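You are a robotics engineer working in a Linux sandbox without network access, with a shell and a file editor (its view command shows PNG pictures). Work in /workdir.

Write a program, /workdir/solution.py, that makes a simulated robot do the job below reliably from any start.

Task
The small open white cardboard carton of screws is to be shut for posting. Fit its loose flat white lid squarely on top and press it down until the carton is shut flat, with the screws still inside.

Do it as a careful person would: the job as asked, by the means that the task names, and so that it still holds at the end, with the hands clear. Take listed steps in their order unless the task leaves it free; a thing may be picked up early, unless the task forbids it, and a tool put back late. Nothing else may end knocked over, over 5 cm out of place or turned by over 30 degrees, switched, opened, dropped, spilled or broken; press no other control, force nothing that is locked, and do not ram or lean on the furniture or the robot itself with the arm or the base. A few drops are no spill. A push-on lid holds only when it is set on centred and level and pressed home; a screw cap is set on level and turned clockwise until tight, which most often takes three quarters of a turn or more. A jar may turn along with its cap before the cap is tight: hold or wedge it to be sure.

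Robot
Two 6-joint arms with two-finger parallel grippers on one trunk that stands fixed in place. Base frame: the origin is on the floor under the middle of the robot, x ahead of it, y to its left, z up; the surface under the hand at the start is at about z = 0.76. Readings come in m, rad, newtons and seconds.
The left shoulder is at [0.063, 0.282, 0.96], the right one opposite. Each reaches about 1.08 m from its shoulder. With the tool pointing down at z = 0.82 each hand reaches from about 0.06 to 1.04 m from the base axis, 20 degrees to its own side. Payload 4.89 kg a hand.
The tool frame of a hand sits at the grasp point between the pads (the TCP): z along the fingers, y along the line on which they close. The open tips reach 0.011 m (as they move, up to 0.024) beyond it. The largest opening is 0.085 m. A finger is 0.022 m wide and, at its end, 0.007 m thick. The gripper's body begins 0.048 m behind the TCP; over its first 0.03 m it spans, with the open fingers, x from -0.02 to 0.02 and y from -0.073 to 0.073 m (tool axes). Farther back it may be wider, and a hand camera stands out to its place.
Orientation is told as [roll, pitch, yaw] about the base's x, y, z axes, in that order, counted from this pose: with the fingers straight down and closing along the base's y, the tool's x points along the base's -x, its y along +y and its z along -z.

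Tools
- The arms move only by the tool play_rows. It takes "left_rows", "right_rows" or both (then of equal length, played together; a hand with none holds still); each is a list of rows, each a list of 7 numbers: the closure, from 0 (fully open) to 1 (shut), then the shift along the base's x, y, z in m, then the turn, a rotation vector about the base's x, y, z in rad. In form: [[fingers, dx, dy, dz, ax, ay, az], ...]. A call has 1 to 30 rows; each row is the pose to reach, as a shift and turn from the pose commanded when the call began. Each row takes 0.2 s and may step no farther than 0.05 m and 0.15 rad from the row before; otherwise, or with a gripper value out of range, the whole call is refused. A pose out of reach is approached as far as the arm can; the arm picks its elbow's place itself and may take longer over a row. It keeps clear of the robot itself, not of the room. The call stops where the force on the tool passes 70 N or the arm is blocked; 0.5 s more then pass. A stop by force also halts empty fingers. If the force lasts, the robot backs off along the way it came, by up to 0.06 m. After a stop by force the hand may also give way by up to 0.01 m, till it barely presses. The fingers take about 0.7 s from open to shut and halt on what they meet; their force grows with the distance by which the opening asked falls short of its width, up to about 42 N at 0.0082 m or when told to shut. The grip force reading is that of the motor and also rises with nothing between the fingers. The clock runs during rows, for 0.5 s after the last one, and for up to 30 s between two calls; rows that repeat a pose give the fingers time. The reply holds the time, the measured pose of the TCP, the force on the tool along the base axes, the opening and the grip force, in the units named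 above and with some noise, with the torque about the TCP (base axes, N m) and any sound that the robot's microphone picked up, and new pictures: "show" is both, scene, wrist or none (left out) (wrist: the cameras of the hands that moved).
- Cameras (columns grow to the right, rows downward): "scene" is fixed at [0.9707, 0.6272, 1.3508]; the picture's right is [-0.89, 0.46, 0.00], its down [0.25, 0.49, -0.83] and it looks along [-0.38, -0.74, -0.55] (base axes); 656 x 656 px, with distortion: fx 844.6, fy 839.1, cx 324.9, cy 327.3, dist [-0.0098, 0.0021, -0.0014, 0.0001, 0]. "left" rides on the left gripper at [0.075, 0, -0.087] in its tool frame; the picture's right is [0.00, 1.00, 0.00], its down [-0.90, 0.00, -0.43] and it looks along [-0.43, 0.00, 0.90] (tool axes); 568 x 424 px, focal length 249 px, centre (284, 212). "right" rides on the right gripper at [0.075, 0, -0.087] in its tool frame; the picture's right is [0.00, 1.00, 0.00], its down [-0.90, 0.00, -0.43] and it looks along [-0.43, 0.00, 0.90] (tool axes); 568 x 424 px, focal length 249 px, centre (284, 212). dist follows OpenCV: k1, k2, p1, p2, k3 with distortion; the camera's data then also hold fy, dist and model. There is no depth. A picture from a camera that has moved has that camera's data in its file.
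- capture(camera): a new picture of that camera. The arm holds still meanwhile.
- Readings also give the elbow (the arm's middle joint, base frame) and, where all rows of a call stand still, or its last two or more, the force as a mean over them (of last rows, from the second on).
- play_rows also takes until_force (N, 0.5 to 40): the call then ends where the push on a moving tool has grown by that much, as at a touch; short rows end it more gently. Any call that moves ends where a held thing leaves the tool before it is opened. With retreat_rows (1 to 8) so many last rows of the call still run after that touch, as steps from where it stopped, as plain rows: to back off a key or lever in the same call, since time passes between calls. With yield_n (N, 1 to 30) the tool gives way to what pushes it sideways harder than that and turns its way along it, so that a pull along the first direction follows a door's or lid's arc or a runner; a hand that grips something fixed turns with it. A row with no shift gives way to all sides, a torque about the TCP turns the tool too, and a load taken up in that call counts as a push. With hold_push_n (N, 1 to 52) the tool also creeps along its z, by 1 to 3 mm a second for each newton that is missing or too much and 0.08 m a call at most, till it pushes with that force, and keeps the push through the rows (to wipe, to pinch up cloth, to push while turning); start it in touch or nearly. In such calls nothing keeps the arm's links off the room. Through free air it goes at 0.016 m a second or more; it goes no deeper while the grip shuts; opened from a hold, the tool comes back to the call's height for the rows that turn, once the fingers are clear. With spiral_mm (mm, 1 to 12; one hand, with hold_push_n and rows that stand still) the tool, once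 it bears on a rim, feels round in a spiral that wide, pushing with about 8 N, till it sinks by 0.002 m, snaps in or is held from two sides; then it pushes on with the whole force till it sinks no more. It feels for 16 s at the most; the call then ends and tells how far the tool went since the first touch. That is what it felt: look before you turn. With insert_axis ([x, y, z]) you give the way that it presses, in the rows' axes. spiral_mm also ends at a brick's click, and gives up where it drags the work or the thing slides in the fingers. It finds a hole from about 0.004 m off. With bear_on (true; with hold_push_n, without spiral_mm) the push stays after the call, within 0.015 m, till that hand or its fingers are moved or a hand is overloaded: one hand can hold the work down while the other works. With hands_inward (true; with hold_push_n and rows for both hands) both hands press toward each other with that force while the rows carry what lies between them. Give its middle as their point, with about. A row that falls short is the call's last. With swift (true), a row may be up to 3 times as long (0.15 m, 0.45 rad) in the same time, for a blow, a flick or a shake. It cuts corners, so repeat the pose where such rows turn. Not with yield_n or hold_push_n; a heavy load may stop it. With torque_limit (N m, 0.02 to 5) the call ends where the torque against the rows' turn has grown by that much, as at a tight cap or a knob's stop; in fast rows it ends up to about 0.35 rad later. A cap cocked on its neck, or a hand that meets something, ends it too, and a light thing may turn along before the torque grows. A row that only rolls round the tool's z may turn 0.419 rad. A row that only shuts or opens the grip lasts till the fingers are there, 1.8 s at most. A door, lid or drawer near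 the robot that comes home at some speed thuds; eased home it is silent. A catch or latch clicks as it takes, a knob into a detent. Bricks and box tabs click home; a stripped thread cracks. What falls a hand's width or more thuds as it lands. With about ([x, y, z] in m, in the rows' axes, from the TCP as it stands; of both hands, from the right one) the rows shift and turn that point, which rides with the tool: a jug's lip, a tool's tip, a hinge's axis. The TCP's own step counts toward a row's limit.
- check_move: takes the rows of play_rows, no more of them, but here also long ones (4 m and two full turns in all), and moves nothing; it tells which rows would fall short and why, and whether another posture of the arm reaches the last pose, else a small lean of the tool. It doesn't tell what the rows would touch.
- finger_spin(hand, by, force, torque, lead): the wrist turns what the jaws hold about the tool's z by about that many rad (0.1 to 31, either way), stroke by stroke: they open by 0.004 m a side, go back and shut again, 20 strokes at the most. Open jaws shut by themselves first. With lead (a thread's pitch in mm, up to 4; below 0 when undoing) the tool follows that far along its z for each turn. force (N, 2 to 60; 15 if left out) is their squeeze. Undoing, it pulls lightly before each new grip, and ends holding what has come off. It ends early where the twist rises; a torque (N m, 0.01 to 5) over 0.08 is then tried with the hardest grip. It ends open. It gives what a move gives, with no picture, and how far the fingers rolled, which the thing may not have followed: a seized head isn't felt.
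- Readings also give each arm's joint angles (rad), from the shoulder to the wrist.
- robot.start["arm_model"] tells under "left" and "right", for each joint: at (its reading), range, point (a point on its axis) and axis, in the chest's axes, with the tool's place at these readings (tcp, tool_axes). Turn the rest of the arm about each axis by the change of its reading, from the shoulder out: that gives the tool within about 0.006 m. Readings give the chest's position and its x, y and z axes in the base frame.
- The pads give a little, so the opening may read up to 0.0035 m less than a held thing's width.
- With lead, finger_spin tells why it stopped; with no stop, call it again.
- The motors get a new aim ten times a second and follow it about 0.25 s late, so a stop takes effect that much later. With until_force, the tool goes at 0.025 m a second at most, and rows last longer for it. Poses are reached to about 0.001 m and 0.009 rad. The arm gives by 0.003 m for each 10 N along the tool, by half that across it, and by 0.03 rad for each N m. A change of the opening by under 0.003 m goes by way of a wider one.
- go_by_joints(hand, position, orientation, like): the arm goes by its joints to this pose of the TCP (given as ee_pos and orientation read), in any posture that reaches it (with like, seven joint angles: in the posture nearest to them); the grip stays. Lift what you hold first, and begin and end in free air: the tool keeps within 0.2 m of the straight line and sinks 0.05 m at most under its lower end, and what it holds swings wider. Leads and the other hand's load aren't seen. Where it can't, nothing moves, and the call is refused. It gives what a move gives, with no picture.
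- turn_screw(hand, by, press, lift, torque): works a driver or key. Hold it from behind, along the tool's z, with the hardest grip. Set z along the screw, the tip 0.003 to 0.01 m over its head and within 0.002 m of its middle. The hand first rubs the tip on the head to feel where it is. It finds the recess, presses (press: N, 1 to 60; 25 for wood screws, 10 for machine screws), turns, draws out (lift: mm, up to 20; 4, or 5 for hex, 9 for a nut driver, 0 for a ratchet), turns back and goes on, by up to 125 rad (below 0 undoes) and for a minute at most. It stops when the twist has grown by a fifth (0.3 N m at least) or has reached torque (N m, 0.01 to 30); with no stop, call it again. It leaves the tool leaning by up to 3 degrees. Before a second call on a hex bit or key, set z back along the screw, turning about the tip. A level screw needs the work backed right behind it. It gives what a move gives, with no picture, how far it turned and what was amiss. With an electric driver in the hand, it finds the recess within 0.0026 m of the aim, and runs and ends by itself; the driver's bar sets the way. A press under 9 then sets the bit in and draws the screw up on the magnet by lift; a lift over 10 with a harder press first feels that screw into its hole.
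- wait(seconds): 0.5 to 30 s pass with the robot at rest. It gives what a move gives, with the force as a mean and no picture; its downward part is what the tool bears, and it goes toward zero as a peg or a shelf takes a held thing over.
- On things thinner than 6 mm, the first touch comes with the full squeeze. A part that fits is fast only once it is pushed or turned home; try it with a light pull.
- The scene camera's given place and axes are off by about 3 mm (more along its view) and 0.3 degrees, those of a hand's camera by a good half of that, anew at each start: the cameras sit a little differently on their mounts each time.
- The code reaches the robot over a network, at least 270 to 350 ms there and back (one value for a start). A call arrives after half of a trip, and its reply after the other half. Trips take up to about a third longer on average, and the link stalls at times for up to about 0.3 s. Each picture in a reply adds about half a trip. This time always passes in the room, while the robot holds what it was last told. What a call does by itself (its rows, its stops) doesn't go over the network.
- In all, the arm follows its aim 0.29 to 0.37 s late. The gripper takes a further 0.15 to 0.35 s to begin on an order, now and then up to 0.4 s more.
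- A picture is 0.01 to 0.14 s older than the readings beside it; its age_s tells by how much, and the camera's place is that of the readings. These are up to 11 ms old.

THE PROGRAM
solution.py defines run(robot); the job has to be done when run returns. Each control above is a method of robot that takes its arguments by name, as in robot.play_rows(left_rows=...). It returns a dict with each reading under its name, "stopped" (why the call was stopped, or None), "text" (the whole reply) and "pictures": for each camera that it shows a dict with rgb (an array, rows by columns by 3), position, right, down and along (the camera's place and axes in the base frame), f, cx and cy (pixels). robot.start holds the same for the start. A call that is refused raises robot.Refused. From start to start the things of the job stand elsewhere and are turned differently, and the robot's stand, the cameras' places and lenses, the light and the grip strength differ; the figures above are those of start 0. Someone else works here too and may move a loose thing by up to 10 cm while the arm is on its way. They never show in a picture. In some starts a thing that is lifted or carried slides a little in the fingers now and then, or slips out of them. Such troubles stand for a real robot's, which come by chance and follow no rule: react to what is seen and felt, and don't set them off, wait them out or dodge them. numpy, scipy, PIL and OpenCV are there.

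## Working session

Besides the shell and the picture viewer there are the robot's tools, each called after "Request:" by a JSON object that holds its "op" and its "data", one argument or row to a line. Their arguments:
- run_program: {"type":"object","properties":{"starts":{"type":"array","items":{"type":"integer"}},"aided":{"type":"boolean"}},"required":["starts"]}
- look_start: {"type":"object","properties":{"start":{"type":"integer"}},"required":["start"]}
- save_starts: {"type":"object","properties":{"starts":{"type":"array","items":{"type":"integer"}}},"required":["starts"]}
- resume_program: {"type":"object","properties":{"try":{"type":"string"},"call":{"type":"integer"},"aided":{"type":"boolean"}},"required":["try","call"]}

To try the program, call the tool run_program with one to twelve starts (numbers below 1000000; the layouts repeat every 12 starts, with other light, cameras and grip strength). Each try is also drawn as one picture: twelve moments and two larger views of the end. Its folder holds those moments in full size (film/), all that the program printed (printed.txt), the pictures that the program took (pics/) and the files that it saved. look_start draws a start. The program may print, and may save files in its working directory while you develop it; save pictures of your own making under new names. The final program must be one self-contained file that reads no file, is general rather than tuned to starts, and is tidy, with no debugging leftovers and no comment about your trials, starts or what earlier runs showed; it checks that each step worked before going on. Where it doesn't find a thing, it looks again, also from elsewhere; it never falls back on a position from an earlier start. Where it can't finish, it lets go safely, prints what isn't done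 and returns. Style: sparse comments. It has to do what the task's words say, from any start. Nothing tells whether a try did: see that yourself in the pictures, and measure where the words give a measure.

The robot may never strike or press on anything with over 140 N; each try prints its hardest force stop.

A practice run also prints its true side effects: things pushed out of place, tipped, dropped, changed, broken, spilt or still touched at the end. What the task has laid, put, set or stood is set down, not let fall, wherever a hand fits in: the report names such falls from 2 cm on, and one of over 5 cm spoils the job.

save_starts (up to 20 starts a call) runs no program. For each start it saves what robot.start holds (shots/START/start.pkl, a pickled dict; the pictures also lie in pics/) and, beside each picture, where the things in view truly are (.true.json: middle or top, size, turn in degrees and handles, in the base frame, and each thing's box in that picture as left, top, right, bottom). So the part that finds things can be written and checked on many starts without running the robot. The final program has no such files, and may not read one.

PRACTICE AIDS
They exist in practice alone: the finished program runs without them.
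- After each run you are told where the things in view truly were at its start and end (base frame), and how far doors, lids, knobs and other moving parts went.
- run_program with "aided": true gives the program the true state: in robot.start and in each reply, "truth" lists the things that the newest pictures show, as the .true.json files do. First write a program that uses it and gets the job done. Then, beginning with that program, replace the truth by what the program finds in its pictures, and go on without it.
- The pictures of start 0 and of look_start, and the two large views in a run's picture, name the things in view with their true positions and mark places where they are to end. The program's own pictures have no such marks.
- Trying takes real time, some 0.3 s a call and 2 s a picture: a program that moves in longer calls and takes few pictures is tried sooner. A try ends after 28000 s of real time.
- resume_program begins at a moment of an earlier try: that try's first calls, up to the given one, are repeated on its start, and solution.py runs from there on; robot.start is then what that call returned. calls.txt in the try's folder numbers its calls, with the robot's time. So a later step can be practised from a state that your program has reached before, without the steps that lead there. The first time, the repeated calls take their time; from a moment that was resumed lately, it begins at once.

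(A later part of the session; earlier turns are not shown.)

```bash
cd /workdir/dev; ls; wc -l p1_vision.py p2_hand.py p3_job.py; cat p1_vision.py
```

```text
base.py
build.sh
common.py
dbg.py
e_drop.py
e_far.py
e_pick.py
e_screw.py
fin.py
lg.sh
lk.py
mont.py
outline.py
p1_old.py
p1_vision.py
p2_hand.py
p2_old.py
p3_job.py
p3_old.py
sm.sh
t1.py
t10.py
t11.py
t12.py
t13.py
t14.py
t15.py
t16.py
t17.py
t18.py
t19.py
t2.py
t20.py
t21.py
t22.py
t23.py
t3.py
t4.py
t5.py
t6.py
t7.py
t8.py
t9.py
tri.py
  308 p1_vision.py
  163 p2_hand.py
  405 p3_job.py
  876 total
"""Shut the small screw carton: fit its loose lid squarely on top and press it home."""
from dataclasses import dataclass, replace
from itertools import product, zip_longest

import cv2
import numpy as np
from scipy.spatial.transform import Rotation as Rot

TABLE = 0.76
LID = np.array([0.062, 0.048, 0.0008])
CARTON = np.array([0.060, 0.046, 0.016])
WALL = 0.002
CARD = 0.0022  # the lid's thickness to the touch
OPEN = 0.085
FREE_X = 0.87  # nearer than this and above FREE_Z the hands move unguarded
FREE_Z = 0.88
ROUNDS = 30
UP = np.array([0.0, 0.0, 1.0])
TOOL_DOWN = Rot.from_euler("y", np.pi)


def lean(yaw, tilt=0.0):
    """Orientation of a hand that heads along yaw, its fingers tilted forward."""
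    return Rot.from_euler("ZY", [yaw, -tilt])


def wrap(angle, period=2 * np.pi):
    return (angle + period / 2) % period - period / 2


def at_height(point, z):
    return np.array([point[0], point[1], z])


def backed(pos, rot, rise):
    """The place that a hand comes to by drawing back along its fingers until it is so much higher."""
    axis = rot.apply(UP)
    return pos + rise * axis / axis[2]


def apart(a, b):
    return np.linalg.norm((a - b)[..., :2], axis=-1)


def grid(xs, ys, zs=(0.0,)):
    return np.array(list(product(xs, ys, zs)), float)


def tip_length(width):
    """How far the fingertips reach beyond the TCP at this opening."""
    return float(np.interp(width, [0.0, 0.03, 0.048, 0.056, 0.062, 0.070, 0.085],
                           [0.0238, 0.0232, 0.0212, 0.0197, 0.0184, 0.0161, 0.0107]))


def fingertip(rot, width=0.0):
    """From the TCP to the lowest edge of fingers that are upright or tilted forward."""
    return rot.apply([-0.011, 0, -tip_length(width)])


# ---------------------------------------------------------------- seeing

@dataclass
class Thing:
    """The top face of the lid or the rim of the carton; its own x is the long side."""
    size: np.ndarray
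    pos: np.ndarray
    rot: Rot
    support: float = 0.0
    seen: float = 0.0

    @property
    def yaw(self):
        x = self.rot.apply([1, 0, 0])
        return float(np.arctan2(x[1], x[0]))

    @property
    def tilt(self):
        return float(np.arccos(min(1.0, self.rot.apply(UP)[2])))

    @property
    def rise(self):
        return self.pos[2] - self.size[2] - TABLE

    @property
    def perched(self):
        """Whether it lies level at the height of the carton's rim."""
        return abs(self.rise - CARTON[2]) < 0.005 and self.tilt < 0.1

    def hold(self, side):
        """Point, heading and width of a hold on the long (0) or short (1) edges, toward their low end."""
        along, across = self.rot.as_matrix().T[[side, 1 - side]]
        heading = np.arctan2(along[1], along[0])
        width = self.size[1 - side] * abs(across @ lean(heading).apply([0, 1, 0]))
        return self.pos - np.clip(0.05 * along[2], -0.012, 0.012) * along, heading, width

    def world(self, local):
        return self.pos + local @ self.rot.as_matrix().T

    def corners(self, depth):
        a, b = self.size[:2] / 2
        return self.world(grid((-a, a), (-b, b), (0, -depth)))

    def matches(self, other, distance, angle):
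        return apart(self.pos, other.pos) < distance and abs(wrap(self.yaw - other.yaw, np.pi)) < angle

    def gap(self, points):
        """Level distance of points from the outline, below zero inside it."""
        local = (points - self.pos) @ lean(self.yaw).as_matrix()
        return (np.abs(local[..., :2]) - self.size[:2] / 2).max(-1)


def outline(size, inset=0.0, count=16):
    """Points on the four sides of a rectangle, and their outward normals."""
    half = size[:2] / 2 - inset
    points, normals = np.zeros((4, count, 3)), np.zeros((4, count, 3))
    for side, (axis, sign) in enumerate(product((0, 1), (1, -1))):
        points[side, :, axis] = sign * half[axis]
        points[side, :, 1 - axis] = np.linspace(-1, 1, count) * (half[1 - axis] - 0.003)
        normals[side, :, axis] = sign
    return points.reshape(-1, 3), normals.reshape(-1, 3)


class View:
    """A picture, sampled at points of the base frame."""

    def __init__(self, picture):
        self.picture = picture
        self.eye = np.array(picture["position"], float)
        self.axes = np.array([picture[k] for k in ("right", "down", "along")], float)
        self.rgb = np.asarray(picture["rgb"], np.float32)
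        self.white = cv2.GaussianBlur(self.rgb.min(2), (0, 0), 0.6)
        self.clear = np.ones(self.white.shape, np.float32)

    def project(self, points):
        p = self.picture
        cam = (points - self.eye) @ self.axes.T
        depth = np.maximum(cam[..., 2], 1e-3)
        x, y = np.clip(cam[..., 0] / depth, -4, 4), np.clip(cam[..., 1] / depth, -4, 4)
        if p.get("dist") is not None:
            k1, k2, p1, p2, k3 = p["dist"]
            r = x * x + y * y
            radial = 1 + np.minimum(r, 2) * (k1 + np.minimum(r, 2) * (k2 + np.minimum(r, 2) * k3))
            x, y = (x * radial + 2 * p1 * x * y + p2 * (r + 2 * x * x),
                    y * radial + 2 * p2 * x * y + p1 * (r + 2 * y * y))
        return np.stack([x * p["f"] + p["cx"], y * p.get("fy", p["f"]) + p["cy"]], -1) - 0.5

    def hide(self, points, margin=0):
        hull = cv2.convexHull(np.round(self.project(points)).astype(np.int32))
        cv2.fillConvexPoly(self.clear, hull, 0)
        cv2.polylines(self.clear, [hull], True, 0, 2 * margin + 1)

    def sample(self, points, image=None):
        """Values at a two-dimensional array of points, and which of them are in sight."""
        pixels = self.project(points).astype(np.float32)
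        image = self.white if image is None else image
        values = cv2.remap(image, pixels, None, cv2.INTER_LINEAR, borderMode=cv2.BORDER_REPLICATE)
        return values, cv2.remap(self.clear, pixels, None, cv2.INTER_LINEAR) > 0.99

    def plan(self, centre, half, step=0.001):
        """The picture as seen from above on the level plane through centre."""
        x, y = np.meshgrid(*[np.arange(-round(half / step), round(half / step) + 1) * step] * 2)
        return self.sample(centre + np.stack([x, y, np.zeros_like(x)], -1))

    def pixel(self, point):
        return np.linalg.norm(point - self.eye) / self.picture["f"]

    def rectangles(self, size, centre, half, count):
        """The best matches of a bright outline of this size, level at centre's height."""
        image, sight = self.plan(centre, half)
        image = np.log(cv2.GaussianBlur(image, (0, 0), 0.7) + 15)
        image[~sight] = np.nan
        middle = len(image) // 2
        reach = int(middle * 1.2)
        hits = []
        for degrees in range(0, 90, 5):
            warp = cv2.getRotationMatrix2D((middle, middle), degrees, 1)
            warp[:, 2] += reach - middle
            turned = cv2.warpAffine(image, warp, (2 * reach + 1,) * 2, borderValue=np.nan)
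            scores = np.zeros((2,) + turned.shape, np.float32)
            for axis, sign in product((0, 1), (1, -1)):
                step = np.roll(turned, sign, axis) - np.roll(turned, -2 * sign, axis)
                edge = np.clip(step / 0.4, -0.2, 1)
                cv2.patchNaNs(edge, 0.3)
                edge = cv2.dilate(edge, np.ones((1, 3) if axis else (3, 1)))
                for quarter in (0, 1):
                    across, along = np.round(size[:2] * 1000).astype(int)[::1 if axis != quarter else -1]
                    line = cv2.blur(edge, (1, along - 3) if axis else (along - 3, 1))
                    scores[quarter] += np.roll(line, -sign * (across // 2), axis) / 4
            for quarter, _ in product((0, 1), range(count)):
                _, score, _, peak = cv2.minMaxLoc(scores[quarter])
                cv2.circle(scores[quarter], peak, 20, 0, -1)
                yaw = np.radians(degrees)
                shift = lean(yaw).apply([peak[0] - reach, peak[1] - reach, 0]) / 1000
                hits.append((score, centre + shift, yaw + quarter * np.pi / 2))
        found = []
        for score, pos, yaw in sorted(hits, key=lambda hit: -hit[0]):
            if score > 0.5 and all(apart(pos, t.pos) > 0.012 or abs(wrap(yaw - t.yaw, np.pi)) > 1
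                                   for t in found):
                found.append(Thing(size, pos, lean(yaw), score))
                if len(found) == count:
                    break
        return found

    def edges(self, thing, points, normals, span):
        """Offsets along the normals to a clear step from light to dark; wide spans favour inner steps."""
        offsets = np.linspace(-span, span, 61)
        values, sight = self.sample(thing.world(points[:, None] + offsets[:, None] * normals[:, None]))
        width = max(1.0, 0.4 * self.pixel(thing.pos) / (span / 30))
        values = cv2.GaussianBlur(values, (0, 1), width, borderType=cv2.BORDER_REPLICATE)
        fall = -np.gradient(values, axis=1) * self.pixel(thing.pos) / (span / 30)
        inner = fall[:, 1:-1]
        peaks = ((inner >= fall[:, :-2]) & (inner > fall[:, 2:]) & (inner > 5)
                 & (inner > 0.55 * inner.max(1, keepdims=True)))
        best = np.where(peaks, np.abs(offsets[1:-1] + span - WALL), np.inf).argmin(1) + 1
        a, b, c = (fall[np.arange(len(points)), best + k] for k in (-1, 0, 1))
        fine = 0.5 * (a - c) / np.minimum(a - 2 * b + c, -1e-6)
        visible = sight[:, 20:41].all(1)
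        return offsets[best] + fine.clip(-1, 1) * span / 30, peaks.any(1) & visible, visible

    def fit(self, thing, free=False, spans=(0.005, 0.003, 0.002)):
        """Lay the thing's outline on the edges in the picture; its height and tilt may be free."""
        points, normals = outline(thing.size)
        outer = len(points)
        pixel = self.pixel(thing.pos)
        if thing.size is CARTON and pixel < 0.0009:
            inner_points, inner_normals = outline(CARTON, WALL)
            points, normals = np.vstack([points, inner_points]), np.vstack([normals, -inner_normals])
        unknowns = np.array([1, 1, free, 30 * free, 30 * free, 30, not free], float)  # shift, turn, bloom
        for span in np.maximum(spans, 2.5 * pixel):
            rays = points - thing.rot.inv().apply(self.eye - thing.pos)
            across = normals - UP * ((normals * rays).sum(1) / rays[:, 2])[:, None]  # square to the line of sight
            across /= np.linalg.norm(across, axis=1, keepdims=True)
            offsets, found, visible = self.edges(thing, points, across, span)
            found[outer:] &= span < 1.2 * WALL
            slopes = np.hstack([across, np.cross(points, across), np.ones((len(points), 1))]) * unknowns
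            weights = found * 1.0
            for scale in np.geomspace(span / 2, 0.4 * pixel, 6):
                change = np.linalg.solve((slopes.T * weights) @ slopes + np.diag([0.02] * 6 + [2.0]),
                                         slopes.T @ (weights * offsets))
                misses = offsets - slopes @ change
                weights = found / (1 + (misses / scale) ** 2) ** 2
            change *= unknowns
            thing = replace(thing, pos=thing.world(change[:3]), rot=thing.rot * Rot.from_rotvec(change[3:6]))
        on_edge = found & (np.abs(misses) + max(0.0, abs(change[6]) - 0.6 * pixel) < 0.0002 + 0.6 * pixel)
        return replace(thing, support=on_edge[:outer].sum() / max(1, visible[:outer].sum()),
                       seen=visible[:outer].mean())

    def tones(self, thing):
        """Brightness of the border, how much darker it gets just inside, and the ground around."""
        def ring(inset):
            values, sight = self.sample(thing.world(outline(thing.size, inset)[0])[None])
            return np.where(sight, values, np.nan)[0]
        border = np.fmax(ring(0.001), ring(0.0018))
        inside = np.fmin(ring(0.004), ring(0.006))
        return (np.nanmedian(border), np.nanpercentile(inside / (border + 1), 35),
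                np.nanpercentile(ring(-0.008), 35))

    def likeness(self, thing):
        """From 0 to 1: how much a fitted outline is like the lid (evenly white) or the carton (a light rim)."""
        if thing.seen < 0.5 or thing.support < 0.7 or thing.rise < -0.004 or thing.tilt > 0.6:
            return 0.0
        border, inside, ground = self.tones(thing)
        dimmest = 120 if thing.size is LID and thing.rise < CARTON[2] / 2 else 80
        if not (border > max(dimmest, 1.8 * ground) and (inside > 0.88 if thing.size is LID else inside < 0.86)):
            return 0.0
        return thing.support * thing.seen * min(1.0, border / 150) * (1.0 if thing.tilt < 1e-4 else 0.9)

    def search(self, size, centre, half, raised=False):
        """Things of this size round centre, the likeliest first; with raised, also lying on something."""
        def likely(things):
            return sorted(filter(self.likeness, things), key=self.likeness, reverse=True)

        def seeds(rise):
            return self.rectangles(size, at_height(centre, TABLE + size[2] + rise), half, 3 if rise else 8)

        starts = seeds(0) + (seeds(CARTON[2]) if raised and size is LID else [])
        found = likely(map(self.fit, starts))
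        if raised and not (found and found[0].support > 0.88):
            found = likely(found + [self.fit(seed, True, (0.008, 0.005, 0.003, 0.002))
                                    for seed in starts + seeds(CARTON[2] / 2)])
        return found


class Bench:
    """What the hand cameras last saw of the bench top: 0 where it is bare, 1 where something lies."""
    CENTRE, HALF, STEP = np.array([0.8, 0.0, TABLE]), 0.5, 0.002

    def __init__(self):
        self.ticks = np.arange(-round(self.HALF / self.STEP), round(self.HALF / self.STEP) + 1) * self.STEP
        self.cells = self.CENTRE + np.stack(np.meshgrid(self.ticks, self.ticks, 0.0), -1)[:, :, 0]
        self.taken = np.full(self.cells.shape[:2], 0.3, np.float32)

    def add(self, view):
        shade = np.log(cv2.GaussianBlur(view.rgb, (0, 0), 1.0) + 12)
        edges = cv2.morphologyEx(shade, cv2.MORPH_GRADIENT, np.ones((3, 3))).max(2) > 0.25
        marks, sight = view.sample(self.cells, np.float32(edges | (view.white > 140)))
        marks = cv2.morphologyEx(cv2.medianBlur(marks, 3), cv2.MORPH_CLOSE, np.ones((9, 9)))
        sight &= apart(self.cells, view.eye) < 1.8 * (view.eye[2] - TABLE)
        self.taken[sight] = marks[sight]

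    def clutter(self, points, radius, ignore=()):
        """The share of the bench that is taken within radius of each point."""
        taken = self.taken.copy()
        for thing in ignore:
            taken[thing.gap(self.cells) < 0.004 + thing.size[2]] = 0
        disc = cv2.getStructuringElement(cv2.MORPH_ELLIPSE, (2 * round(radius / self.STEP) + 1,) * 2)
        index = np.round((points - self.cells[0, 0]) / self.STEP).astype(int).clip(0, len(taken) - 1)
        return cv2.filter2D(taken, -1, disc / disc.sum())[index[..., 1], index[..., 0]]
```

```bash
cd /workdir/dev; cat p2_hand.py; cat dbg.py e_far.py sm.sh lg.sh build.sh
```

```text
# ---------------------------------------------------------------- moving

class Hand:
    """One arm with its gripper and camera."""

    def __init__(self, robot, side):
        self.robot, self.side, self.reply = robot, side, robot.start
        self.sign = 1 if side == "left" else -1
        self.aim, self.aim_rot = self.pos, self.rot
        self.opening = OPEN
        self.heard = ""
        model = robot.start["arm_model"][side]
        self.shoulder = np.add(model["point"][0], robot.start["chest position"])
        self.mount = np.zeros(7)  # the camera's shift, turn and change of focal length
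        self.calibrated = False

    def reading(self, name):
        return np.array(self.reply[f"{self.side}_{name}"], float)

    @property
    def pos(self):
        return self.reading("ee_pos")

    @property
    def rot(self):
        return Rot.from_euler("xyz", self.reading("orientation"))

    @property
    def heading(self):
        return self.rot.as_euler("ZYX")[0]

    @property
    def laden(self):
        return self.reading("width") - self.opening > 0.0007

    def slack(self, pos, rot=lean(0)):
        """How much farther the arm could stretch at these places of the TCP."""
        axis = rot.apply(-UP)
        wrist = pos - 0.242 * axis - self.shoulder
        radius = np.hypot(wrist[..., 0], wrist[..., 1])
        plane = np.arctan2(wrist[..., 1], wrist[..., 0]) + self.sign * np.arcsin(np.minimum(0.134 / radius, 1))
        pitch = np.arctan2(axis[0] * np.cos(plane) + axis[1] * np.sin(plane), -axis[2])
        out = np.sqrt(np.maximum(radius ** 2 - 0.134 ** 2, 0)) - 0.1 * np.cos(pitch)
        return 0.817 - np.hypot(out, wrist[..., 2] - 0.1 * np.sin(pitch))

    def play(self, poses, openings=(), **options):
        """Run through the poses in one call; False if it was stopped or fell short."""
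        rows = [np.r_[np.clip(1 - opening / OPEN, 0, 1), pos - self.aim,
                      (rot * self.aim_rot.inv()).as_rotvec()].tolist()
                for (pos, rot), opening in zip_longest(poses, openings, fillvalue=self.opening)]
        self.reply = self.robot.play_rows(**{f"{self.side}_rows": rows}, **options)
        self.heard += str(self.reply.get("heard") or "")
        stopped = (self.reply["stopped"] or any("out of reach" in name for name in self.reply)
                   or np.linalg.norm(self.pos - poses[-1][0]) > 0.02)
        self.aim, self.aim_rot = (self.pos, self.rot) if stopped else poses[-1]
        return not stopped

    def move(self, path, rot=None, step=0.04, guard=None):
        """Go to a place, or along several, while turning to rot; False if stopped."""
        path = np.vstack([self.aim, path])
        lengths = np.r_[0, np.cumsum(np.linalg.norm(np.diff(path, axis=0), axis=1) + 1e-9)]
        first = self.aim_rot.as_euler("ZYX")
        turn = (self.aim_rot if rot is None else rot).as_euler("ZYX") - first
        count = int(np.ceil(max(lengths[-1] / step, np.linalg.norm(turn) / 0.14)))
        poses = [(np.array([np.interp(share * lengths[-1], lengths, path[:, k]) for k in range(3)]),
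                  Rot.from_euler("ZYX", first + share * turn)) for share in np.arange(1, count + 1) / count]
        options = {"until_force": guard} if guard else {}
        poses += [] if guard else poses[-1:]
        return all(self.play(poses[k:k + 22], **options) for k in range(0, len(poses), 22))

    def go(self, pos, rot=None):
        """Move, feeling the way wherever something may stand in it."""
        free = pos[0] <= FREE_X + 0.001 and pos[2] >= FREE_Z - 0.001
        return self.move(pos, rot, step=0.04 if free else 0.01, guard=None if free else 5.0)

    def withdraw(self):
        """Draw back along the fingers into free air."""
        if self.aim[2] < FREE_Z - 0.001 or self.aim[0] > FREE_X + 0.001:
            back = backed(self.aim, self.aim_rot, max(0.0, FREE_Z - self.aim[2]))
            end = np.minimum(back, [FREE_X, 1, 2])
            if not self.move([back, end], step=0.016):
                self.move(end, step=0.016)

    def approach(self, pos, rot):
        """Come in from free air along the fingers."""
        entry = backed(pos, rot, FREE_Z - pos[2])
        return (self.go(np.minimum(entry, [FREE_X, 1, 2]), rot)
                and (entry[0] <= FREE_X or self.go(entry)) and self.go(pos))

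    def park(self):
        self.withdraw()
        place = np.array([0.5, 0.42 * self.sign, 1.05])
        if np.linalg.norm(place - self.aim) > 0.01:
            self.move([at_height(self.aim, max(self.aim[2], 0.95)), place], lean(0))

    def settle(self, pos, rot):
        """Go to a pose and take out what the joints' play leaves over."""
        moved = self.move(pos, rot, step=0.01)
        for _ in range(3):
            miss, twist = pos - self.pos, rot * self.rot.inv()
            if not moved or (np.abs(miss).max() < 0.0006 and twist.magnitude() < 0.009):
                break
            moved = self.move(self.aim + 0.7 * miss, Rot.from_rotvec(0.7 * twist.as_rotvec()) * self.aim_rot)
        return moved

    def touch(self, depth, force=3.0, step=0.002):
        """Sink by up to depth; True if something was met."""
        self.move(self.aim - depth * UP, step=step, guard=force)
        return "force" in (self.reply["stopped"] or "")

    def grip(self, opening, slowly=False):
        openings = np.interp(np.arange(1, 10), [0, 6], [self.opening, opening]) if slowly else [opening]
        self.opening = opening
        return self.play([(self.aim, self.aim_rot)] * len(openings), openings)

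    def set_down(self):
        """Lower what the fingers hold until it rests on something, and let go."""
        if self.laden:
            self.touch((self.aim + fingertip(self.aim_rot, self.opening))[2] - TABLE + 0.002)
        self.grip(min(OPEN, self.opening + 0.014))

    def look(self):
        """A new picture, with the camera's mount corrected and the gripper masked."""
        picture = dict(self.robot.capture(camera=self.side)["pictures"][self.side])
        tool = self.rot * TOOL_DOWN
        picture["position"] = picture["position"] + tool.apply(self.mount[:3])
        for name in ("right", "down", "along"):
            picture[name] = Rot.from_rotvec(tool.apply(self.mount[3:6])).apply(np.array(picture[name]))
        picture.update({name: picture[name] * (1 + self.mount[6]) for name in ("f", "fy") if name in picture})
        view = View(picture)
        width = float(self.reading("width"))
        half, tip = width / 2, tip_length(width)
        pad = grid((-0.011, 0.011), (half, half + 0.0075), (tip, tip - 0.038))
        back = np.vstack([grid((-0.007, 0.007), (half + 0.004, half + 0.011), (tip - 0.008,)),
                          grid((-0.008, 0.008), (half + 0.004, half + 0.02), (tip - 0.04,))])
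        links = np.vstack([grid((-0.014, 0.016), (half, half + 0.03), (tip - 0.044,)),
                           grid((-0.02, 0.018), (0.002, 0.072), (-0.085,))])
        body = grid((-0.03, 0.02), (0, 0.035), (-0.052, -0.085))
        for part, sign in product((pad, back, links, body), (1, -1)):
            view.hide(self.pos + tool.apply(part * [1, sign, 1]), 3 if self.calibrated else 7)
        return view

    def calibrate(self, sightings):
        """Work out the camera's mount and lens from several looks at one thing at rest."""
        ends = grid((-0.03, 0.03), (0,))
        first = sightings[0][2].world(ends)
        rows, misses = [np.diag([500] * 3 + [300] * 3 + [60] + [0] * 3)], [np.zeros(10)]
        for rot, view, thing in sightings:
            axes = (rot * TOOL_DOWN).as_matrix()
            for end in thing.world(ends):
                ray = end - view.eye
                level = (np.eye(3) - np.outer(ray / ray[2], UP))[:2] / 0.0003
                rows.append(level @ np.column_stack([
                    -axes, np.cross(ray, axes.T).T, view.axes[:2].T @ view.axes[:2] @ ray,
                    np.eye(3)[:, :2], np.cross(UP, end - thing.pos)]))
                misses.append(level @ (end - first[apart(first, end).argmin()]))
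        rows, misses = np.vstack(rows), np.concatenate(misses)
        change = np.linalg.lstsq(rows, misses, rcond=None)[0]
        if np.abs(rows @ change - misses)[10:].max() < 5:
            self.mount += change[:7]
            self.calibrated = True


import pickle as _pk, traceback as _tb, time as _time
_LOOKS=[]; _OUT=[]; _S={}
def _f(x):
    if isinstance(x,Thing): return f"<{'L' if x.size is LID else 'C'} {x.pos[0]:.4f},{x.pos[1]:.4f} r{x.rise*1000:.1f} y{np.degrees(x.yaw):.1f} t{np.degrees(x.tilt):.1f} s{x.support:.2f} v{x.seen:.2f}>"
    if isinstance(x,Grasp): return f'G({x.hand.side} h{np.degrees(x.heading):.0f} t{np.degrees(x.tilt):.0f} k{np.degrees(x.skew):.0f} {x.tips.round(3)} w{x.width} {x.shallow})'
    if isinstance(x,View): return 'view'
    if isinstance(x,Hand): return x.side
    if isinstance(x,Rot): return 'R'+str(np.round(x.as_euler('ZYX',degrees=True),1))
    if x is LID: return 'LID'
    if x is CARTON: return 'CARTON'
    if isinstance(x,(list,tuple)): return '('+' '.join(_f(y) for y in x)+')'
    return str(np.round(x,4)) if isinstance(x,(np.ndarray,float)) else str(x)
def note(*a):
    _OUT.append(' '.join(_f(x) for x in a)); open('out.txt','w').write('\n'.join(_OUT)+'\n')
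def _truth(tr):
    return ' '.join(f"{'L' if 'lid' in t['name'] else 'C'}{t['centre']}y{t.get('yaw')}"+(f"t{t['tilt']}" if t.get('tilt') else '') for t in (tr or []) if 'carton' in t['name'])
class _Spy:
    def __init__(s,r): s._r=r; s.start=r.start; s.Refused=r.Refused; s.last=r.start; s.n=0; s.truth=r.start.get('truth')
    def __getattr__(s,name):
        f=getattr(s._r,name)
        def call(**kw):
            r=f(**kw); s.n+=1
            if r.get('truth'): s.truth=r['truth']
            if name=='capture':
                d=dict(call=s.n,camera=kw['camera'],pic=r['pictures'][kw['camera']],truth=r.get('truth'),reply={k:v for k,v in s.last.items() if k not in('pictures','truth','text')},mount=_S.get('mount'))
                _pk.dump(d,open('look%03d.pkl'%s.n,'wb')); note('     ',s.n,'look',kw['camera'],_truth(r.get('truth')))
            else:
                s.last=r; side='left' if 'left_rows' in kw else 'right'
                note('        ',s.n,f"t{r['t']:.0f}",side[0],np.array(r[side+'_ee_pos']),np.round(np.degrees(r[side+'_orientation']),1),'w',r[side+'_width'],'g',r[side+'_grasp_force'],'F',r[side+'_force'],('STOP '+r['stopped'][:70]) if r['stopped'] else '',('HEARD '+str(r['heard'])) if r.get('heard') else '')
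            return r
        return call
def _trace(cls,name,enter=True):
    f=getattr(cls,name,None)
    if f is None: return
    def g(self,*a,**k):
        if enter: note('>',name,*a)
        r=f(self,*a,**k); note('<' if enter else '   =',name,r)
        if name=='calibrate' and cls is Hand: _S['mount']=self.mount.copy(); note('   mount',self.mount*1000,self.calibrated)
        return r
    setattr(cls,name,g)
for _n in 'find fetch drag pinch lift place press lay_aside put_back shift confirm'.split(): _trace(Job,_n)
for _n in 'held convey'.split(): _trace(Job,_n,False)
_trace(View,'search',False); _trace(Hand,'calibrate',False)
_fit=View.fit
def _fit2(self,thing,*a,**k):
    r=_fit(self,thing,*a,**k)
    if k.get('spans') in ((0.003,0.002,0.002),(0.009,0.004,0.002)): note('   = fit',r)
    return r
View.fit=_fit2
_run=run
def run(robot):
    _S['spy']=_Spy(robot)
    try: _run(_S['spy'])
    except Exception: note(_tb.format_exc()); raise

_fetch=Job.fetch
def _fetch2(self):
    if 'far' in _S: return _fetch(self)
    _S['far']=1; c=self.carton
    x,y,push={96:(1.035,-.03,0),99:(1.035,-.02,.005),104:(1.062,-.02,.018),105:(1.06,.01,.008)}[min((96,99,104,105),key=lambda k:abs(k-c.pos[0]*100-(.5 if c.pos[1]<0 else 0)))]
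    goal=np.array([x,y,.776]); self.cramped=True
    g=min((g for g in self.grasps(c) if g.shallow and not g.skew),key=lambda g:self.strain(g,c.pos)+self.strain(g,goal,0.0))
    self.carton=self.shift(c,g,goal,0.0); h=g.hand
    if push:
        d=lean(h.heading).apply([1,0,0]); p=h.aim+.001*UP
        h.move(p-.025*d,step=.005); h.grip(.02); h.move(p+(push-.011)*d,step=.005,guard=5.)
    h.withdraw(); self.cramped=False; self.carton_misses=0; note('> scenario')
Job.fetch=_fetch2
# sm.sh RUN : one line a try
for d in /workdir/runs/$1_*; do echo -n "$(basename $d): "; grep -o '^> [a-z_]*\( LID\| CARTON\)\?\|^< lift None\|^< pinch F\|^< place False\|^< press [TF]\|^< confirm F\|HEARD [a-z ,]*\|held thing left\|Traceback\|convey False\|blocked\|out of reach' $d/out.txt | sed 's/^> find LID/l/; s/^> find CARTON/c/; s/^> confirm/?/; s/^< confirm F/NO/; s/^> //; s/^< //' | tr '\n' ' '; echo; done
# lg.sh DIR FROMPATTERN TOPATTERN
sed -n "/$2/,/$3/p" /workdir/runs/$1/out.txt | sed 's/  */ /g; s/STOP stopped in row \([0-9]*\) ([a-z]* hand):/STOP\1/; s/the force on the tool changed.*by as m[a-z ]*/force /' | cut -c1-170
cd /workdir/dev; cat p1_vision.py p2_hand.py p3_job.py "$@" > ../solution.py; python3 -c "import ast;ast.parse(open('/workdir/solution.py').read())"
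```

```bash
cd /workdir/dev; cat p3_job.py
```

```text
@dataclass
class Grasp:
    """A hold on the carton; tips leads from its top's middle to the fingertips, in the axes of the heading."""
    hand: Hand
    heading: float
    tilt: float
    skew: float
    tips: np.ndarray
    width: float
    shallow: bool

    def pose(self, middle, turn=None):
        """The pose for taking the carton here, or for holding it here after a turn; closing takes out the skew."""
        rot = lean(self.heading + (self.skew if turn is None else turn), self.tilt)
        return middle + lean(self.heading + (turn or 0.0)).apply(self.tips) - fingertip(rot, self.width), rot


def overhang(pos, rot):
    """How far the hand's body reaches toward the tall things at the back of the bench."""
    body = np.vstack([grid((-0.02, 0.02), (-0.05, 0.05), (0.05,)), grid((0.05, -0.09), (-0.03, 0.03), (0.08,)),
                      grid((-0.045, 0.045), (-0.045, 0.045), (0.16,))])
    return np.maximum(0.0, pos[..., 0] + rot.apply(body)[:, 0].max() - FREE_X - 0.06)


# ---------------------------------------------------------------- the job

class Unfinished(Exception):
    pass


class Job:
    def __init__(self, robot):
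        self.robot = robot
        self.hands = [Hand(robot, "right"), Hand(robot, "left")]
        self.worker = self.hands[0]
        self.bench = Bench()
        self.lid = self.carton = self.home = None
        self.lid_misses = np.zeros(2)
        self.carton_misses = self.calibrations = self.placings = 0
        self.cramped = False
        self.dice = np.random.default_rng(0)

    def use(self, hand):
        for other in self.hands:
            if other is not hand:
                other.park()
        hand.withdraw()
        return hand

    def survey(self, hand):
        view = hand.look()
        self.bench.add(view)
        return view

    def inspect(self, point):
        """Look at a place from above, or from a stand-off if it lies far out."""
        near = point[1] * self.worker.sign > -0.22
        hand = self.use(next(h for h in self.hands if (h is self.worker) == near))
        for share in np.linspace(0, 1.6, 17):
            pos, rot = np.array([point[0] - 0.14 * share, point[1], FREE_Z]), lean(0, 0.44 * share)
            if pos[0] <= FREE_X and hand.slack(pos, rot) > 0.015:
                break
        hand.opening = OPEN
        hand.go(np.minimum(pos, [FREE_X, 1, 2]), rot)
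        return self.survey(hand)

    def leads(self, size, last):
        """Places to look at: where the thing last was, what the scene camera suggests, the whole bench."""
        def hints(reply):
            return [t.pos for t in View(reply["pictures"]["scene"]).search(size, Bench.CENTRE, 0.38)[:3]]

        yield from [last.pos] if last else hints(self.robot.start)
        for hand in self.hands:
            hand.park()
        yield from hints(self.robot.capture(camera="scene"))
        yield from grid((0.98, 0.8, 0.62), (0.0, -0.12, 0.12, -0.26, 0.26))

    def confirm(self, thing):
        """A look from aside tells the real thing from a look-alike at another height."""
        view = self.inspect(thing.pos + [0, 0.05 * self.worker.sign, 0])
        again = view.fit(thing)
        return view.likeness(again) > 0 and again.matches(thing, 0.0025, 0.06)

    def find(self, size, last):
        doubted = []
        for guess in self.leads(size, last):
            for _ in range(3):
                view = self.inspect(guess)
                thing = next((t for t in view.search(size, guess, 0.15, raised=True)
                              if sum(apart(t.pos, pos) < 0.03 for pos in doubted) < 2), None)
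                if not thing:
                    break
                if apart(thing.pos, guess) < 0.03:
                    plain = view.likeness(thing) > 0.9 and thing.tilt < 0.01 and self.within_reach(thing)
                    if plain or (thing.seen > 0.9 and thing.support > 0.8 and self.confirm(thing)):
                        return thing
                    doubted.append(thing.pos)
                guess = thing.pos
        raise Unfinished(f"the {'lid' if size is LID else 'open carton'} was not found")

    def calibrate(self):
        hand, sightings = self.use(self.worker), []
        self.calibrations += 1
        base = np.array([min(self.lid.pos[0], FREE_X - 0.02), self.lid.pos[1], FREE_Z])
        for x, y, z, yaw in ((0, 0.15, 0, 0), (-0.06, 0.02, 0, 1.5), (0, 0, 0.09, 0), (-0.03, -0.07, 0, -0.9)):
            hand.go(base + [x, y * hand.sign, z], lean(yaw * hand.sign))
            view = self.survey(hand)
            lid = view.fit(self.lid, spans=(0.009, 0.004, 0.002))
            if view.likeness(lid) > 0.6:
                sightings.append((hand.rot, view, lid))
        if len(sightings) > 2:
            hand.calibrate(sightings)

    def within_reach(self, thing):
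        """Whether the worker can get over the thing with its fingers straight down."""
        margin = 0.006 if thing.size is CARTON else 0.0
        return (thing.pos[0] + margin < FREE_X + 0.025
                and self.worker.slack(at_height(thing.pos, TABLE + 0.05)) - margin > 0.016)

    def free_spots(self, thing, other):
        """Places where the worker can handle a thing, and what each costs."""
        spots = grid(np.arange(0.55, FREE_X - 0.015, 0.01), np.arange(-0.35, 0.35, 0.01), (TABLE,))
        slack = self.worker.slack(spots + 0.05 * UP)
        own = [thing] if thing.tilt < 0.05 and thing.rise < 0.004 else []
        costs = (30 * self.bench.clutter(spots, 0.04, own) + 6 * self.bench.clutter(spots, 0.055, own)
                 + 10 * np.maximum(0.0, 0.035 - slack) + apart(spots, thing.pos))
        usable = (slack > 0.028) & (other.gap(spots) > 0.06)
        return spots[usable] + thing.size[2] * UP, costs[usable]

    def convey(self, hand, goal, rot, ignore):
        """Take a low load to the goal, round what lies on the bench; False if stopped."""
        middle = (hand.aim + goal) / 2
        vias = middle + grid(*[np.arange(-5, 6) * 0.02] * 2)
        slack = min(0.02, hand.slack(middle, hand.aim_rot)) - 1e-6
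        vias = vias[(vias[:, 0] <= max(FREE_X, middle[0])) & (hand.slack(vias, hand.aim_rot) > slack)]
        cost = 0.05 * apart(vias, middle)
        for end in (hand.aim, goal):
            clutter = self.bench.clutter(np.linspace(end, vias, 15), 0.042, ignore)
            cost += apart(vias, end) * (1 + 25 * clutter.mean(0))
        return hand.move([vias[np.argmin(cost)], goal], rot, step=0.012, guard=8.0)

    def grasps(self, top):
        """Ways to take the carton at its near end: by a wall while it is open, or across its width."""
        styles = [(side, False) for side in ((1, -1) if top.size is CARTON else (0,))] + [(0, True)]
        angles = np.radians([(0, 0), (20, 0), (33, 0), (45, 0), (48, 0), (48, 16), (48, -16)])
        for hand, quarter, (side, shallow), (tilt, skew) in product(self.hands, range(4), styles, angles):
            length, across = top.size[quarter % 2], top.size[1 - quarter % 2]
            depth = 0.013 if shallow else 0.0095
            bite = 0.0 if shallow else 0.007 + depth * np.tan(tilt)
            tips = np.array([bite - length / 2, side * (across - WALL) / 2, -depth])
            yield Grasp(hand, wrap(top.yaw + quarter * np.pi / 2), tilt, skew, tips, WALL if side else across, shallow)

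    def strain(self, grasp, middles, turn=None):
        """What it costs to hold the carton so at these places; infinite out of reach."""
        pos, rot = grasp.pose(middles, turn)
        heading = abs(rot.as_euler("ZYX")[0])
        slack = np.minimum(grasp.hand.slack(pos, rot), grasp.hand.slack(backed(pos, rot, 0.09), rot))
        possible = (slack > 0.001) & (heading < (1.0 if grasp.tilt > 0.5 else 1.7))
        cost = (10 * overhang(pos, rot) + 5 * np.maximum(0.0, 0.03 - slack) + 0.1 * (grasp.tilt + heading)
                + 2 * abs(grasp.skew) + 0.4 * (grasp.shallow != self.cramped))
        if grasp.tilt > 0.5 and possible.any():
            cost += self.bench.clutter(pos + rot.apply([-0.09, 0, 0.09]), 0.038, [self.lid])  # the low camera
        return np.where(possible, cost + 0.1 * self.carton_misses * self.dice.random(), np.inf)

    def shift(self, top, grasp, goal, turn):
        """Carry the carton to the goal and set it down; its top where it should then be."""
        hand = self.use(grasp.hand)
        (pos, rot), (end, end_rot) = grasp.pose(top.pos), grasp.pose(goal, turn)
        hand.opening = min(OPEN, grasp.width + 0.016 + 0.02 * abs(grasp.skew))
        if not (hand.approach(backed(pos, rot, 0.018), rot) and hand.move(pos, step=0.003, guard=3.0)):
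            self.carton_misses += 1
            self.cramped = not grasp.shallow
            return top
        hand.grip(max(0.0, grasp.width - 0.004))
        if not (hand.laden and hand.move(backed(pos, rot, 0.018), step=0.005)
                and self.convey(hand, backed(end, end_rot, 0.018), end_rot, [top, self.home or top])
                and hand.move(end + 0.003 * UP, step=0.005, guard=4.0)):
            self.carton_misses += 1
        hand.set_down()
        pos, _ = grasp.pose(goal, hand.heading - grasp.heading)
        return replace(top, pos=goal + at_height(hand.pos - pos, 0))

    def fetch(self):
        """Bring the open carton to where the lid can be set on from above."""
        carton = self.carton
        cost, grasp = min(((self.strain(g, carton.pos) + 0.05 * (g.hand is not self.worker), g)
                           for g in self.grasps(carton)), key=lambda option: option[0])
        if np.isinf(cost):
            raise Unfinished("the carton is out of reach")
        turn = -grasp.heading if grasp.tilt > 0.5 else 0.0
        spots, costs = self.free_spots(carton, self.lid)
        costs += 2 * self.strain(grasp, spots, turn) + 0.5 * apart(spots, self.lid.pos)
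        self.carton = self.shift(carton, grasp, spots[np.argmin(costs)], turn)
        if not self.home and apart(self.carton.pos, carton.pos) > 0.005:
            self.home = carton

    def put_back(self):
        """Return the shut carton to where it was fetched from."""
        for tries_left in range(5, -1, -1):
            lid, home = self.lid, self.home
            if not home or lid.matches(home, 0.035, 0.3):
                return
            turn = wrap(home.yaw - lid.yaw, np.pi)
            spots = home.pos + grid(np.arange(-7, 4) * 0.004, np.arange(-4, 5) * 0.004, (LID[2],))
            options = [(self.strain(g, lid.pos) + self.strain(g, spots, turn) + 25 * apart(spots, home.pos), g)
                       for g in self.grasps(lid)]
            costs, grasp = min(options, key=lambda option: option[0].min())
            if np.isinf(costs.min()) or not tries_left:
                raise Unfinished("it could not be carried there")
            self.lid = self.find(LID, self.shift(lid, grasp, spots[np.argmin(costs)], turn))

    def drag(self):
        """Slide the lid with a fingertip to where it can be picked up."""
        lid, self.lid_misses[:] = self.lid, 0
        spots, costs = self.free_spots(lid, self.carton)
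        clutter = self.bench.clutter(np.linspace(lid.pos, spots, 12), 0.036, [lid]).mean(0)
        costs += 300 * clutter * apart(spots, lid.pos)
        way = at_height(spots[np.argmin(costs + (apart(spots, lid.pos) < 0.02))] - lid.pos, 0)
        points = lid.world(grid((-0.018, 0, 0.018), (-0.011, 0, 0.011)))
        point = points[np.argmin(apart(points, lid.pos + 0.012 * way / np.linalg.norm(way)) + 5 * points[:, 2])]
        options = []
        for hand, tilt in product(self.hands, np.radians([10, 20, 33, 42])):
            rot = lean(0, tilt)
            pos = point - fingertip(rot)
            if min(hand.slack(pos, rot), hand.slack(pos + way, rot)) > 0.008:
                cost = 10 * overhang(pos, rot) + 0.1 * tilt + 0.2 * (hand is not self.worker)
                options.append((cost, hand, pos, rot))
        if not options:
            raise Unfinished("the lid is out of reach")
        _, hand, pos, rot = min(options, key=lambda option: option[0])
        self.use(hand).opening = 0.0
        if hand.approach(pos + 0.02 * UP, rot) and hand.touch(0.026 + lid.rise):
            hand.move(hand.aim - 0.0015 * UP)
            hand.move(hand.aim + way, step=0.005, guard=15.0)
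            self.lid = replace(lid, pos=lid.pos + at_height(hand.pos - pos, 0))

    def held(self, view, expected):
        """The lid in the worker's fingers, or None; its height is known better by feel than by sight."""
        seeds = [expected] + view.rectangles(LID, expected.pos, 0.06, 1)
        lid = max((view.fit(seed, free=True) for seed in seeds), key=lambda thing: thing.support)
        error = lid.pos[2] - expected.pos[2]
        if lid.support < 0.7 or abs(error) > 0.008:
            return None
        ray = lid.pos - view.eye
        return replace(lid, pos=lid.pos - ray / ray[2] * np.clip(error, -0.002, 0.002))

    def pinch(self, side):
        """Close upright fingers on the lid's long (0) or short (1) edges; False if they don't get there."""
        hand, lid = self.use(self.worker), self.lid
        point, heading, width = lid.hold(side)
        heading = min((h for h in wrap(heading + np.array([0, np.pi])) if abs(h) < 1.8),
                      key=lambda h: abs(h - wrap(self.carton.hold(side)[1], np.pi)))
        hand.opening = width + 0.008
        tip = tip_length(hand.opening)
        if not hand.approach(at_height(point, lid.pos[2] + tip + 0.02), lean(heading)):
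            return False
        lid = hand.look().fit(lid)
        if lid.support < 0.7:
            return False
        point, seen, width = lid.hold(side)
        hand.settle(at_height(point, lid.pos[2] + tip + 0.02), lean(heading + wrap(seen - heading, np.pi)))
        if hand.touch(0.0215 if lid.perched else 0.027 + lid.rise):
            if hand.pos[2] - tip > point[2] + 0.003:
                return False
            hand.move(hand.aim - 0.006 * UP)  # keeps the tips on the bench while they close
        hand.grip(width - 0.0018, slowly=True)  # a hard squeeze would spring the thin card out
        self.lid = lid
        return True

    def lift(self):
        """Raise the pinched lid above the rim's height; the lid as it hangs in the fingers, or None."""
        hand, start = self.worker, self.worker.pos
        above = at_height(hand.aim, start[2] + (0.009 if self.lid.perched else 0.025))
        if not any(hand.move(above, step=0.005) for _ in range(3)):
            return None
        return self.held(hand.look(), replace(self.lid, pos=self.lid.pos + hand.pos - start))

    def hover(self, lid, ahead=0.0):
        """Hold the lid in line over the carton, or somewhat ahead; the lid as then seen, and the picture."""
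        hand, carton = self.worker, self.carton
        start, start_rot = hand.pos, hand.rot
        turns = wrap(carton.yaw - lid.yaw, np.pi) + np.array([0, np.pi, -np.pi])
        turn = min(turns[np.abs(hand.heading + turns) < (1.9 if ahead else 2.3)], key=abs)
        rot = lean(hand.heading + turn)
        goal = carton.pos + rot.apply([ahead, 0, 0.01]) - lean(turn).apply(lid.pos - start)
        if not ahead or self.convey(hand, goal, rot, [self.lid, carton]):
            hand.settle(goal, rot)
        moved = hand.rot * start_rot.inv()
        view = hand.look()
        return self.held(view, replace(lid, pos=hand.pos + moved.apply(lid.pos - start), rot=moved * lid.rot)), view

    def place(self, lid):
        """Set the held lid on the rim; False if either of them is not where it should be."""
        hand = self.worker
        lid, view = self.hover(lid, ahead=0.016)
        if not lid:
            return False
        view.hide(lid.corners(0.006), 4)
        rim = view.fit(self.carton, spans=(0.003, 0.002, 0.002))
        if rim.seen < 0.15 or rim.support < 0.6 or not rim.matches(self.carton, 0.004, 0.05):
            return False
        self.carton = rim
        for _ in range(3):
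            lid, _ = self.hover(lid)
            if not lid or lid.matches(rim, 0.0012, 0.015):
                break
        if not (lid and lid.matches(rim, 0.0025, 0.04)):
            return False
        hand.move(hand.aim + (rim.pos[2] + 0.0032 - lid.pos[2]) * UP, step=0.003)
        hand.grip(hand.opening + 0.01)
        self.lid = lid
        self.placings += 1
        return True

    def lay_aside(self):
        """Set down on a free spot whatever may still be between the worker's fingers."""
        hand = self.worker
        if hand.laden:
            spots, costs = self.free_spots(self.lid, self.carton)
            self.convey(hand, at_height(spots[np.argmin(costs)], hand.aim[2]), None, [self.lid, self.carton])
        hand.set_down()
        self.lid = replace(self.lid, pos=at_height(hand.pos, self.lid.pos[2]))

    def set_on(self):
        """Try to lay the lid on the carton; a leaning lid is taken by its level pair of edges and laid flat first."""
        slopes = np.abs(self.lid.rot.as_matrix()[2, 1::-1])
        side = int(np.argmin(60 * slopes + self.lid_misses + [0, 3.5]))
        if not self.pinch(side):
            self.lid_misses[side] += 2
            return
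        held = self.lift()
        if held:
            self.lid_misses[:] = 0
        else:
            self.lid_misses[side] += 1
        if not (held and held.tilt < 0.15 and self.place(held)):
            self.lay_aside()

    def press(self):
        """Press the lid home with closed fingers; True if it snapped in and lies flat."""
        hand = self.use(self.worker)
        hand.opening = 0.0
        flat = at_height(self.lid.pos, self.carton.pos[2] + CARD + tip_length(0))
        if not (hand.approach(flat + 0.008 * UP, lean(0)) and hand.touch(0.013)):
            return False
        proud = hand.pos[2] - flat[2]
        for force in (15.0, 30.0):
            hand.touch(0.018, force, step=0.001)
            left = hand.pos[2] - flat[2]
            snapped = "snap" in hand.heard or left + 0.0009 < proud < 0.002
            if snapped and left < 0.001:
                break
        return snapped and left < 0.002

    def advance(self):
        """Look at how things lie and take the next step; True once the carton is shut."""
        lid = self.lid = self.find(LID, self.lid)
        if not (self.worker.calibrated and self.within_reach(lid)):
            self.worker = max(self.hands, key=lambda hand: hand.slack(lid.pos))
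            if not self.worker.calibrated and self.calibrations < 4:
                self.calibrate()
                return False
        covered = self.carton and lid.rise > 0.004 and (apart(lid.pos, self.carton.pos) < 0.065 or lid.tilt > 0.15)
        if covered:
            self.home = self.home or self.carton
        if lid.perched:
            if not self.carton or apart(lid.pos, self.carton.pos) > 0.04:
                self.carton = Thing(CARTON, at_height(lid.pos, TABLE + CARTON[2]), lid.rot)
            leeway = min(0.005, 0.0015 + 0.0005 * self.placings)
            if lid.matches(self.carton, leeway, 20 * leeway) and self.within_reach(lid) and self.press():
                return True
        elif not covered:
            carton = self.carton = self.find(CARTON, self.carton)
            if carton.tilt > 0.07 or carton.rise > 0.006 or not self.within_reach(carton):
                self.fetch()
                return False
        if self.lid_misses.sum() > 7 or not self.within_reach(lid):
            self.drag()
        else:
            self.set_on()
        return False

    def shut(self):
        if not any(self.advance() for _ in range(ROUNDS)):
            raise Unfinished("the lid could not be set on and pressed home")

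    def clear_hands(self):
        for hand in self.hands:
            if hand.laden and hand.aim[2] < FREE_Z - 0.02:
                hand.set_down()
            hand.park()


def run(robot):
    job = Job(robot)
    undone = "The carton is not shut"
    try:
        job.shut()
        undone = "The carton is shut, but not back in its place"
        job.put_back()
    except (Unfinished, robot.Refused) as reason:
        print(f"{undone}: {reason}")
    job.clear_hands()
```

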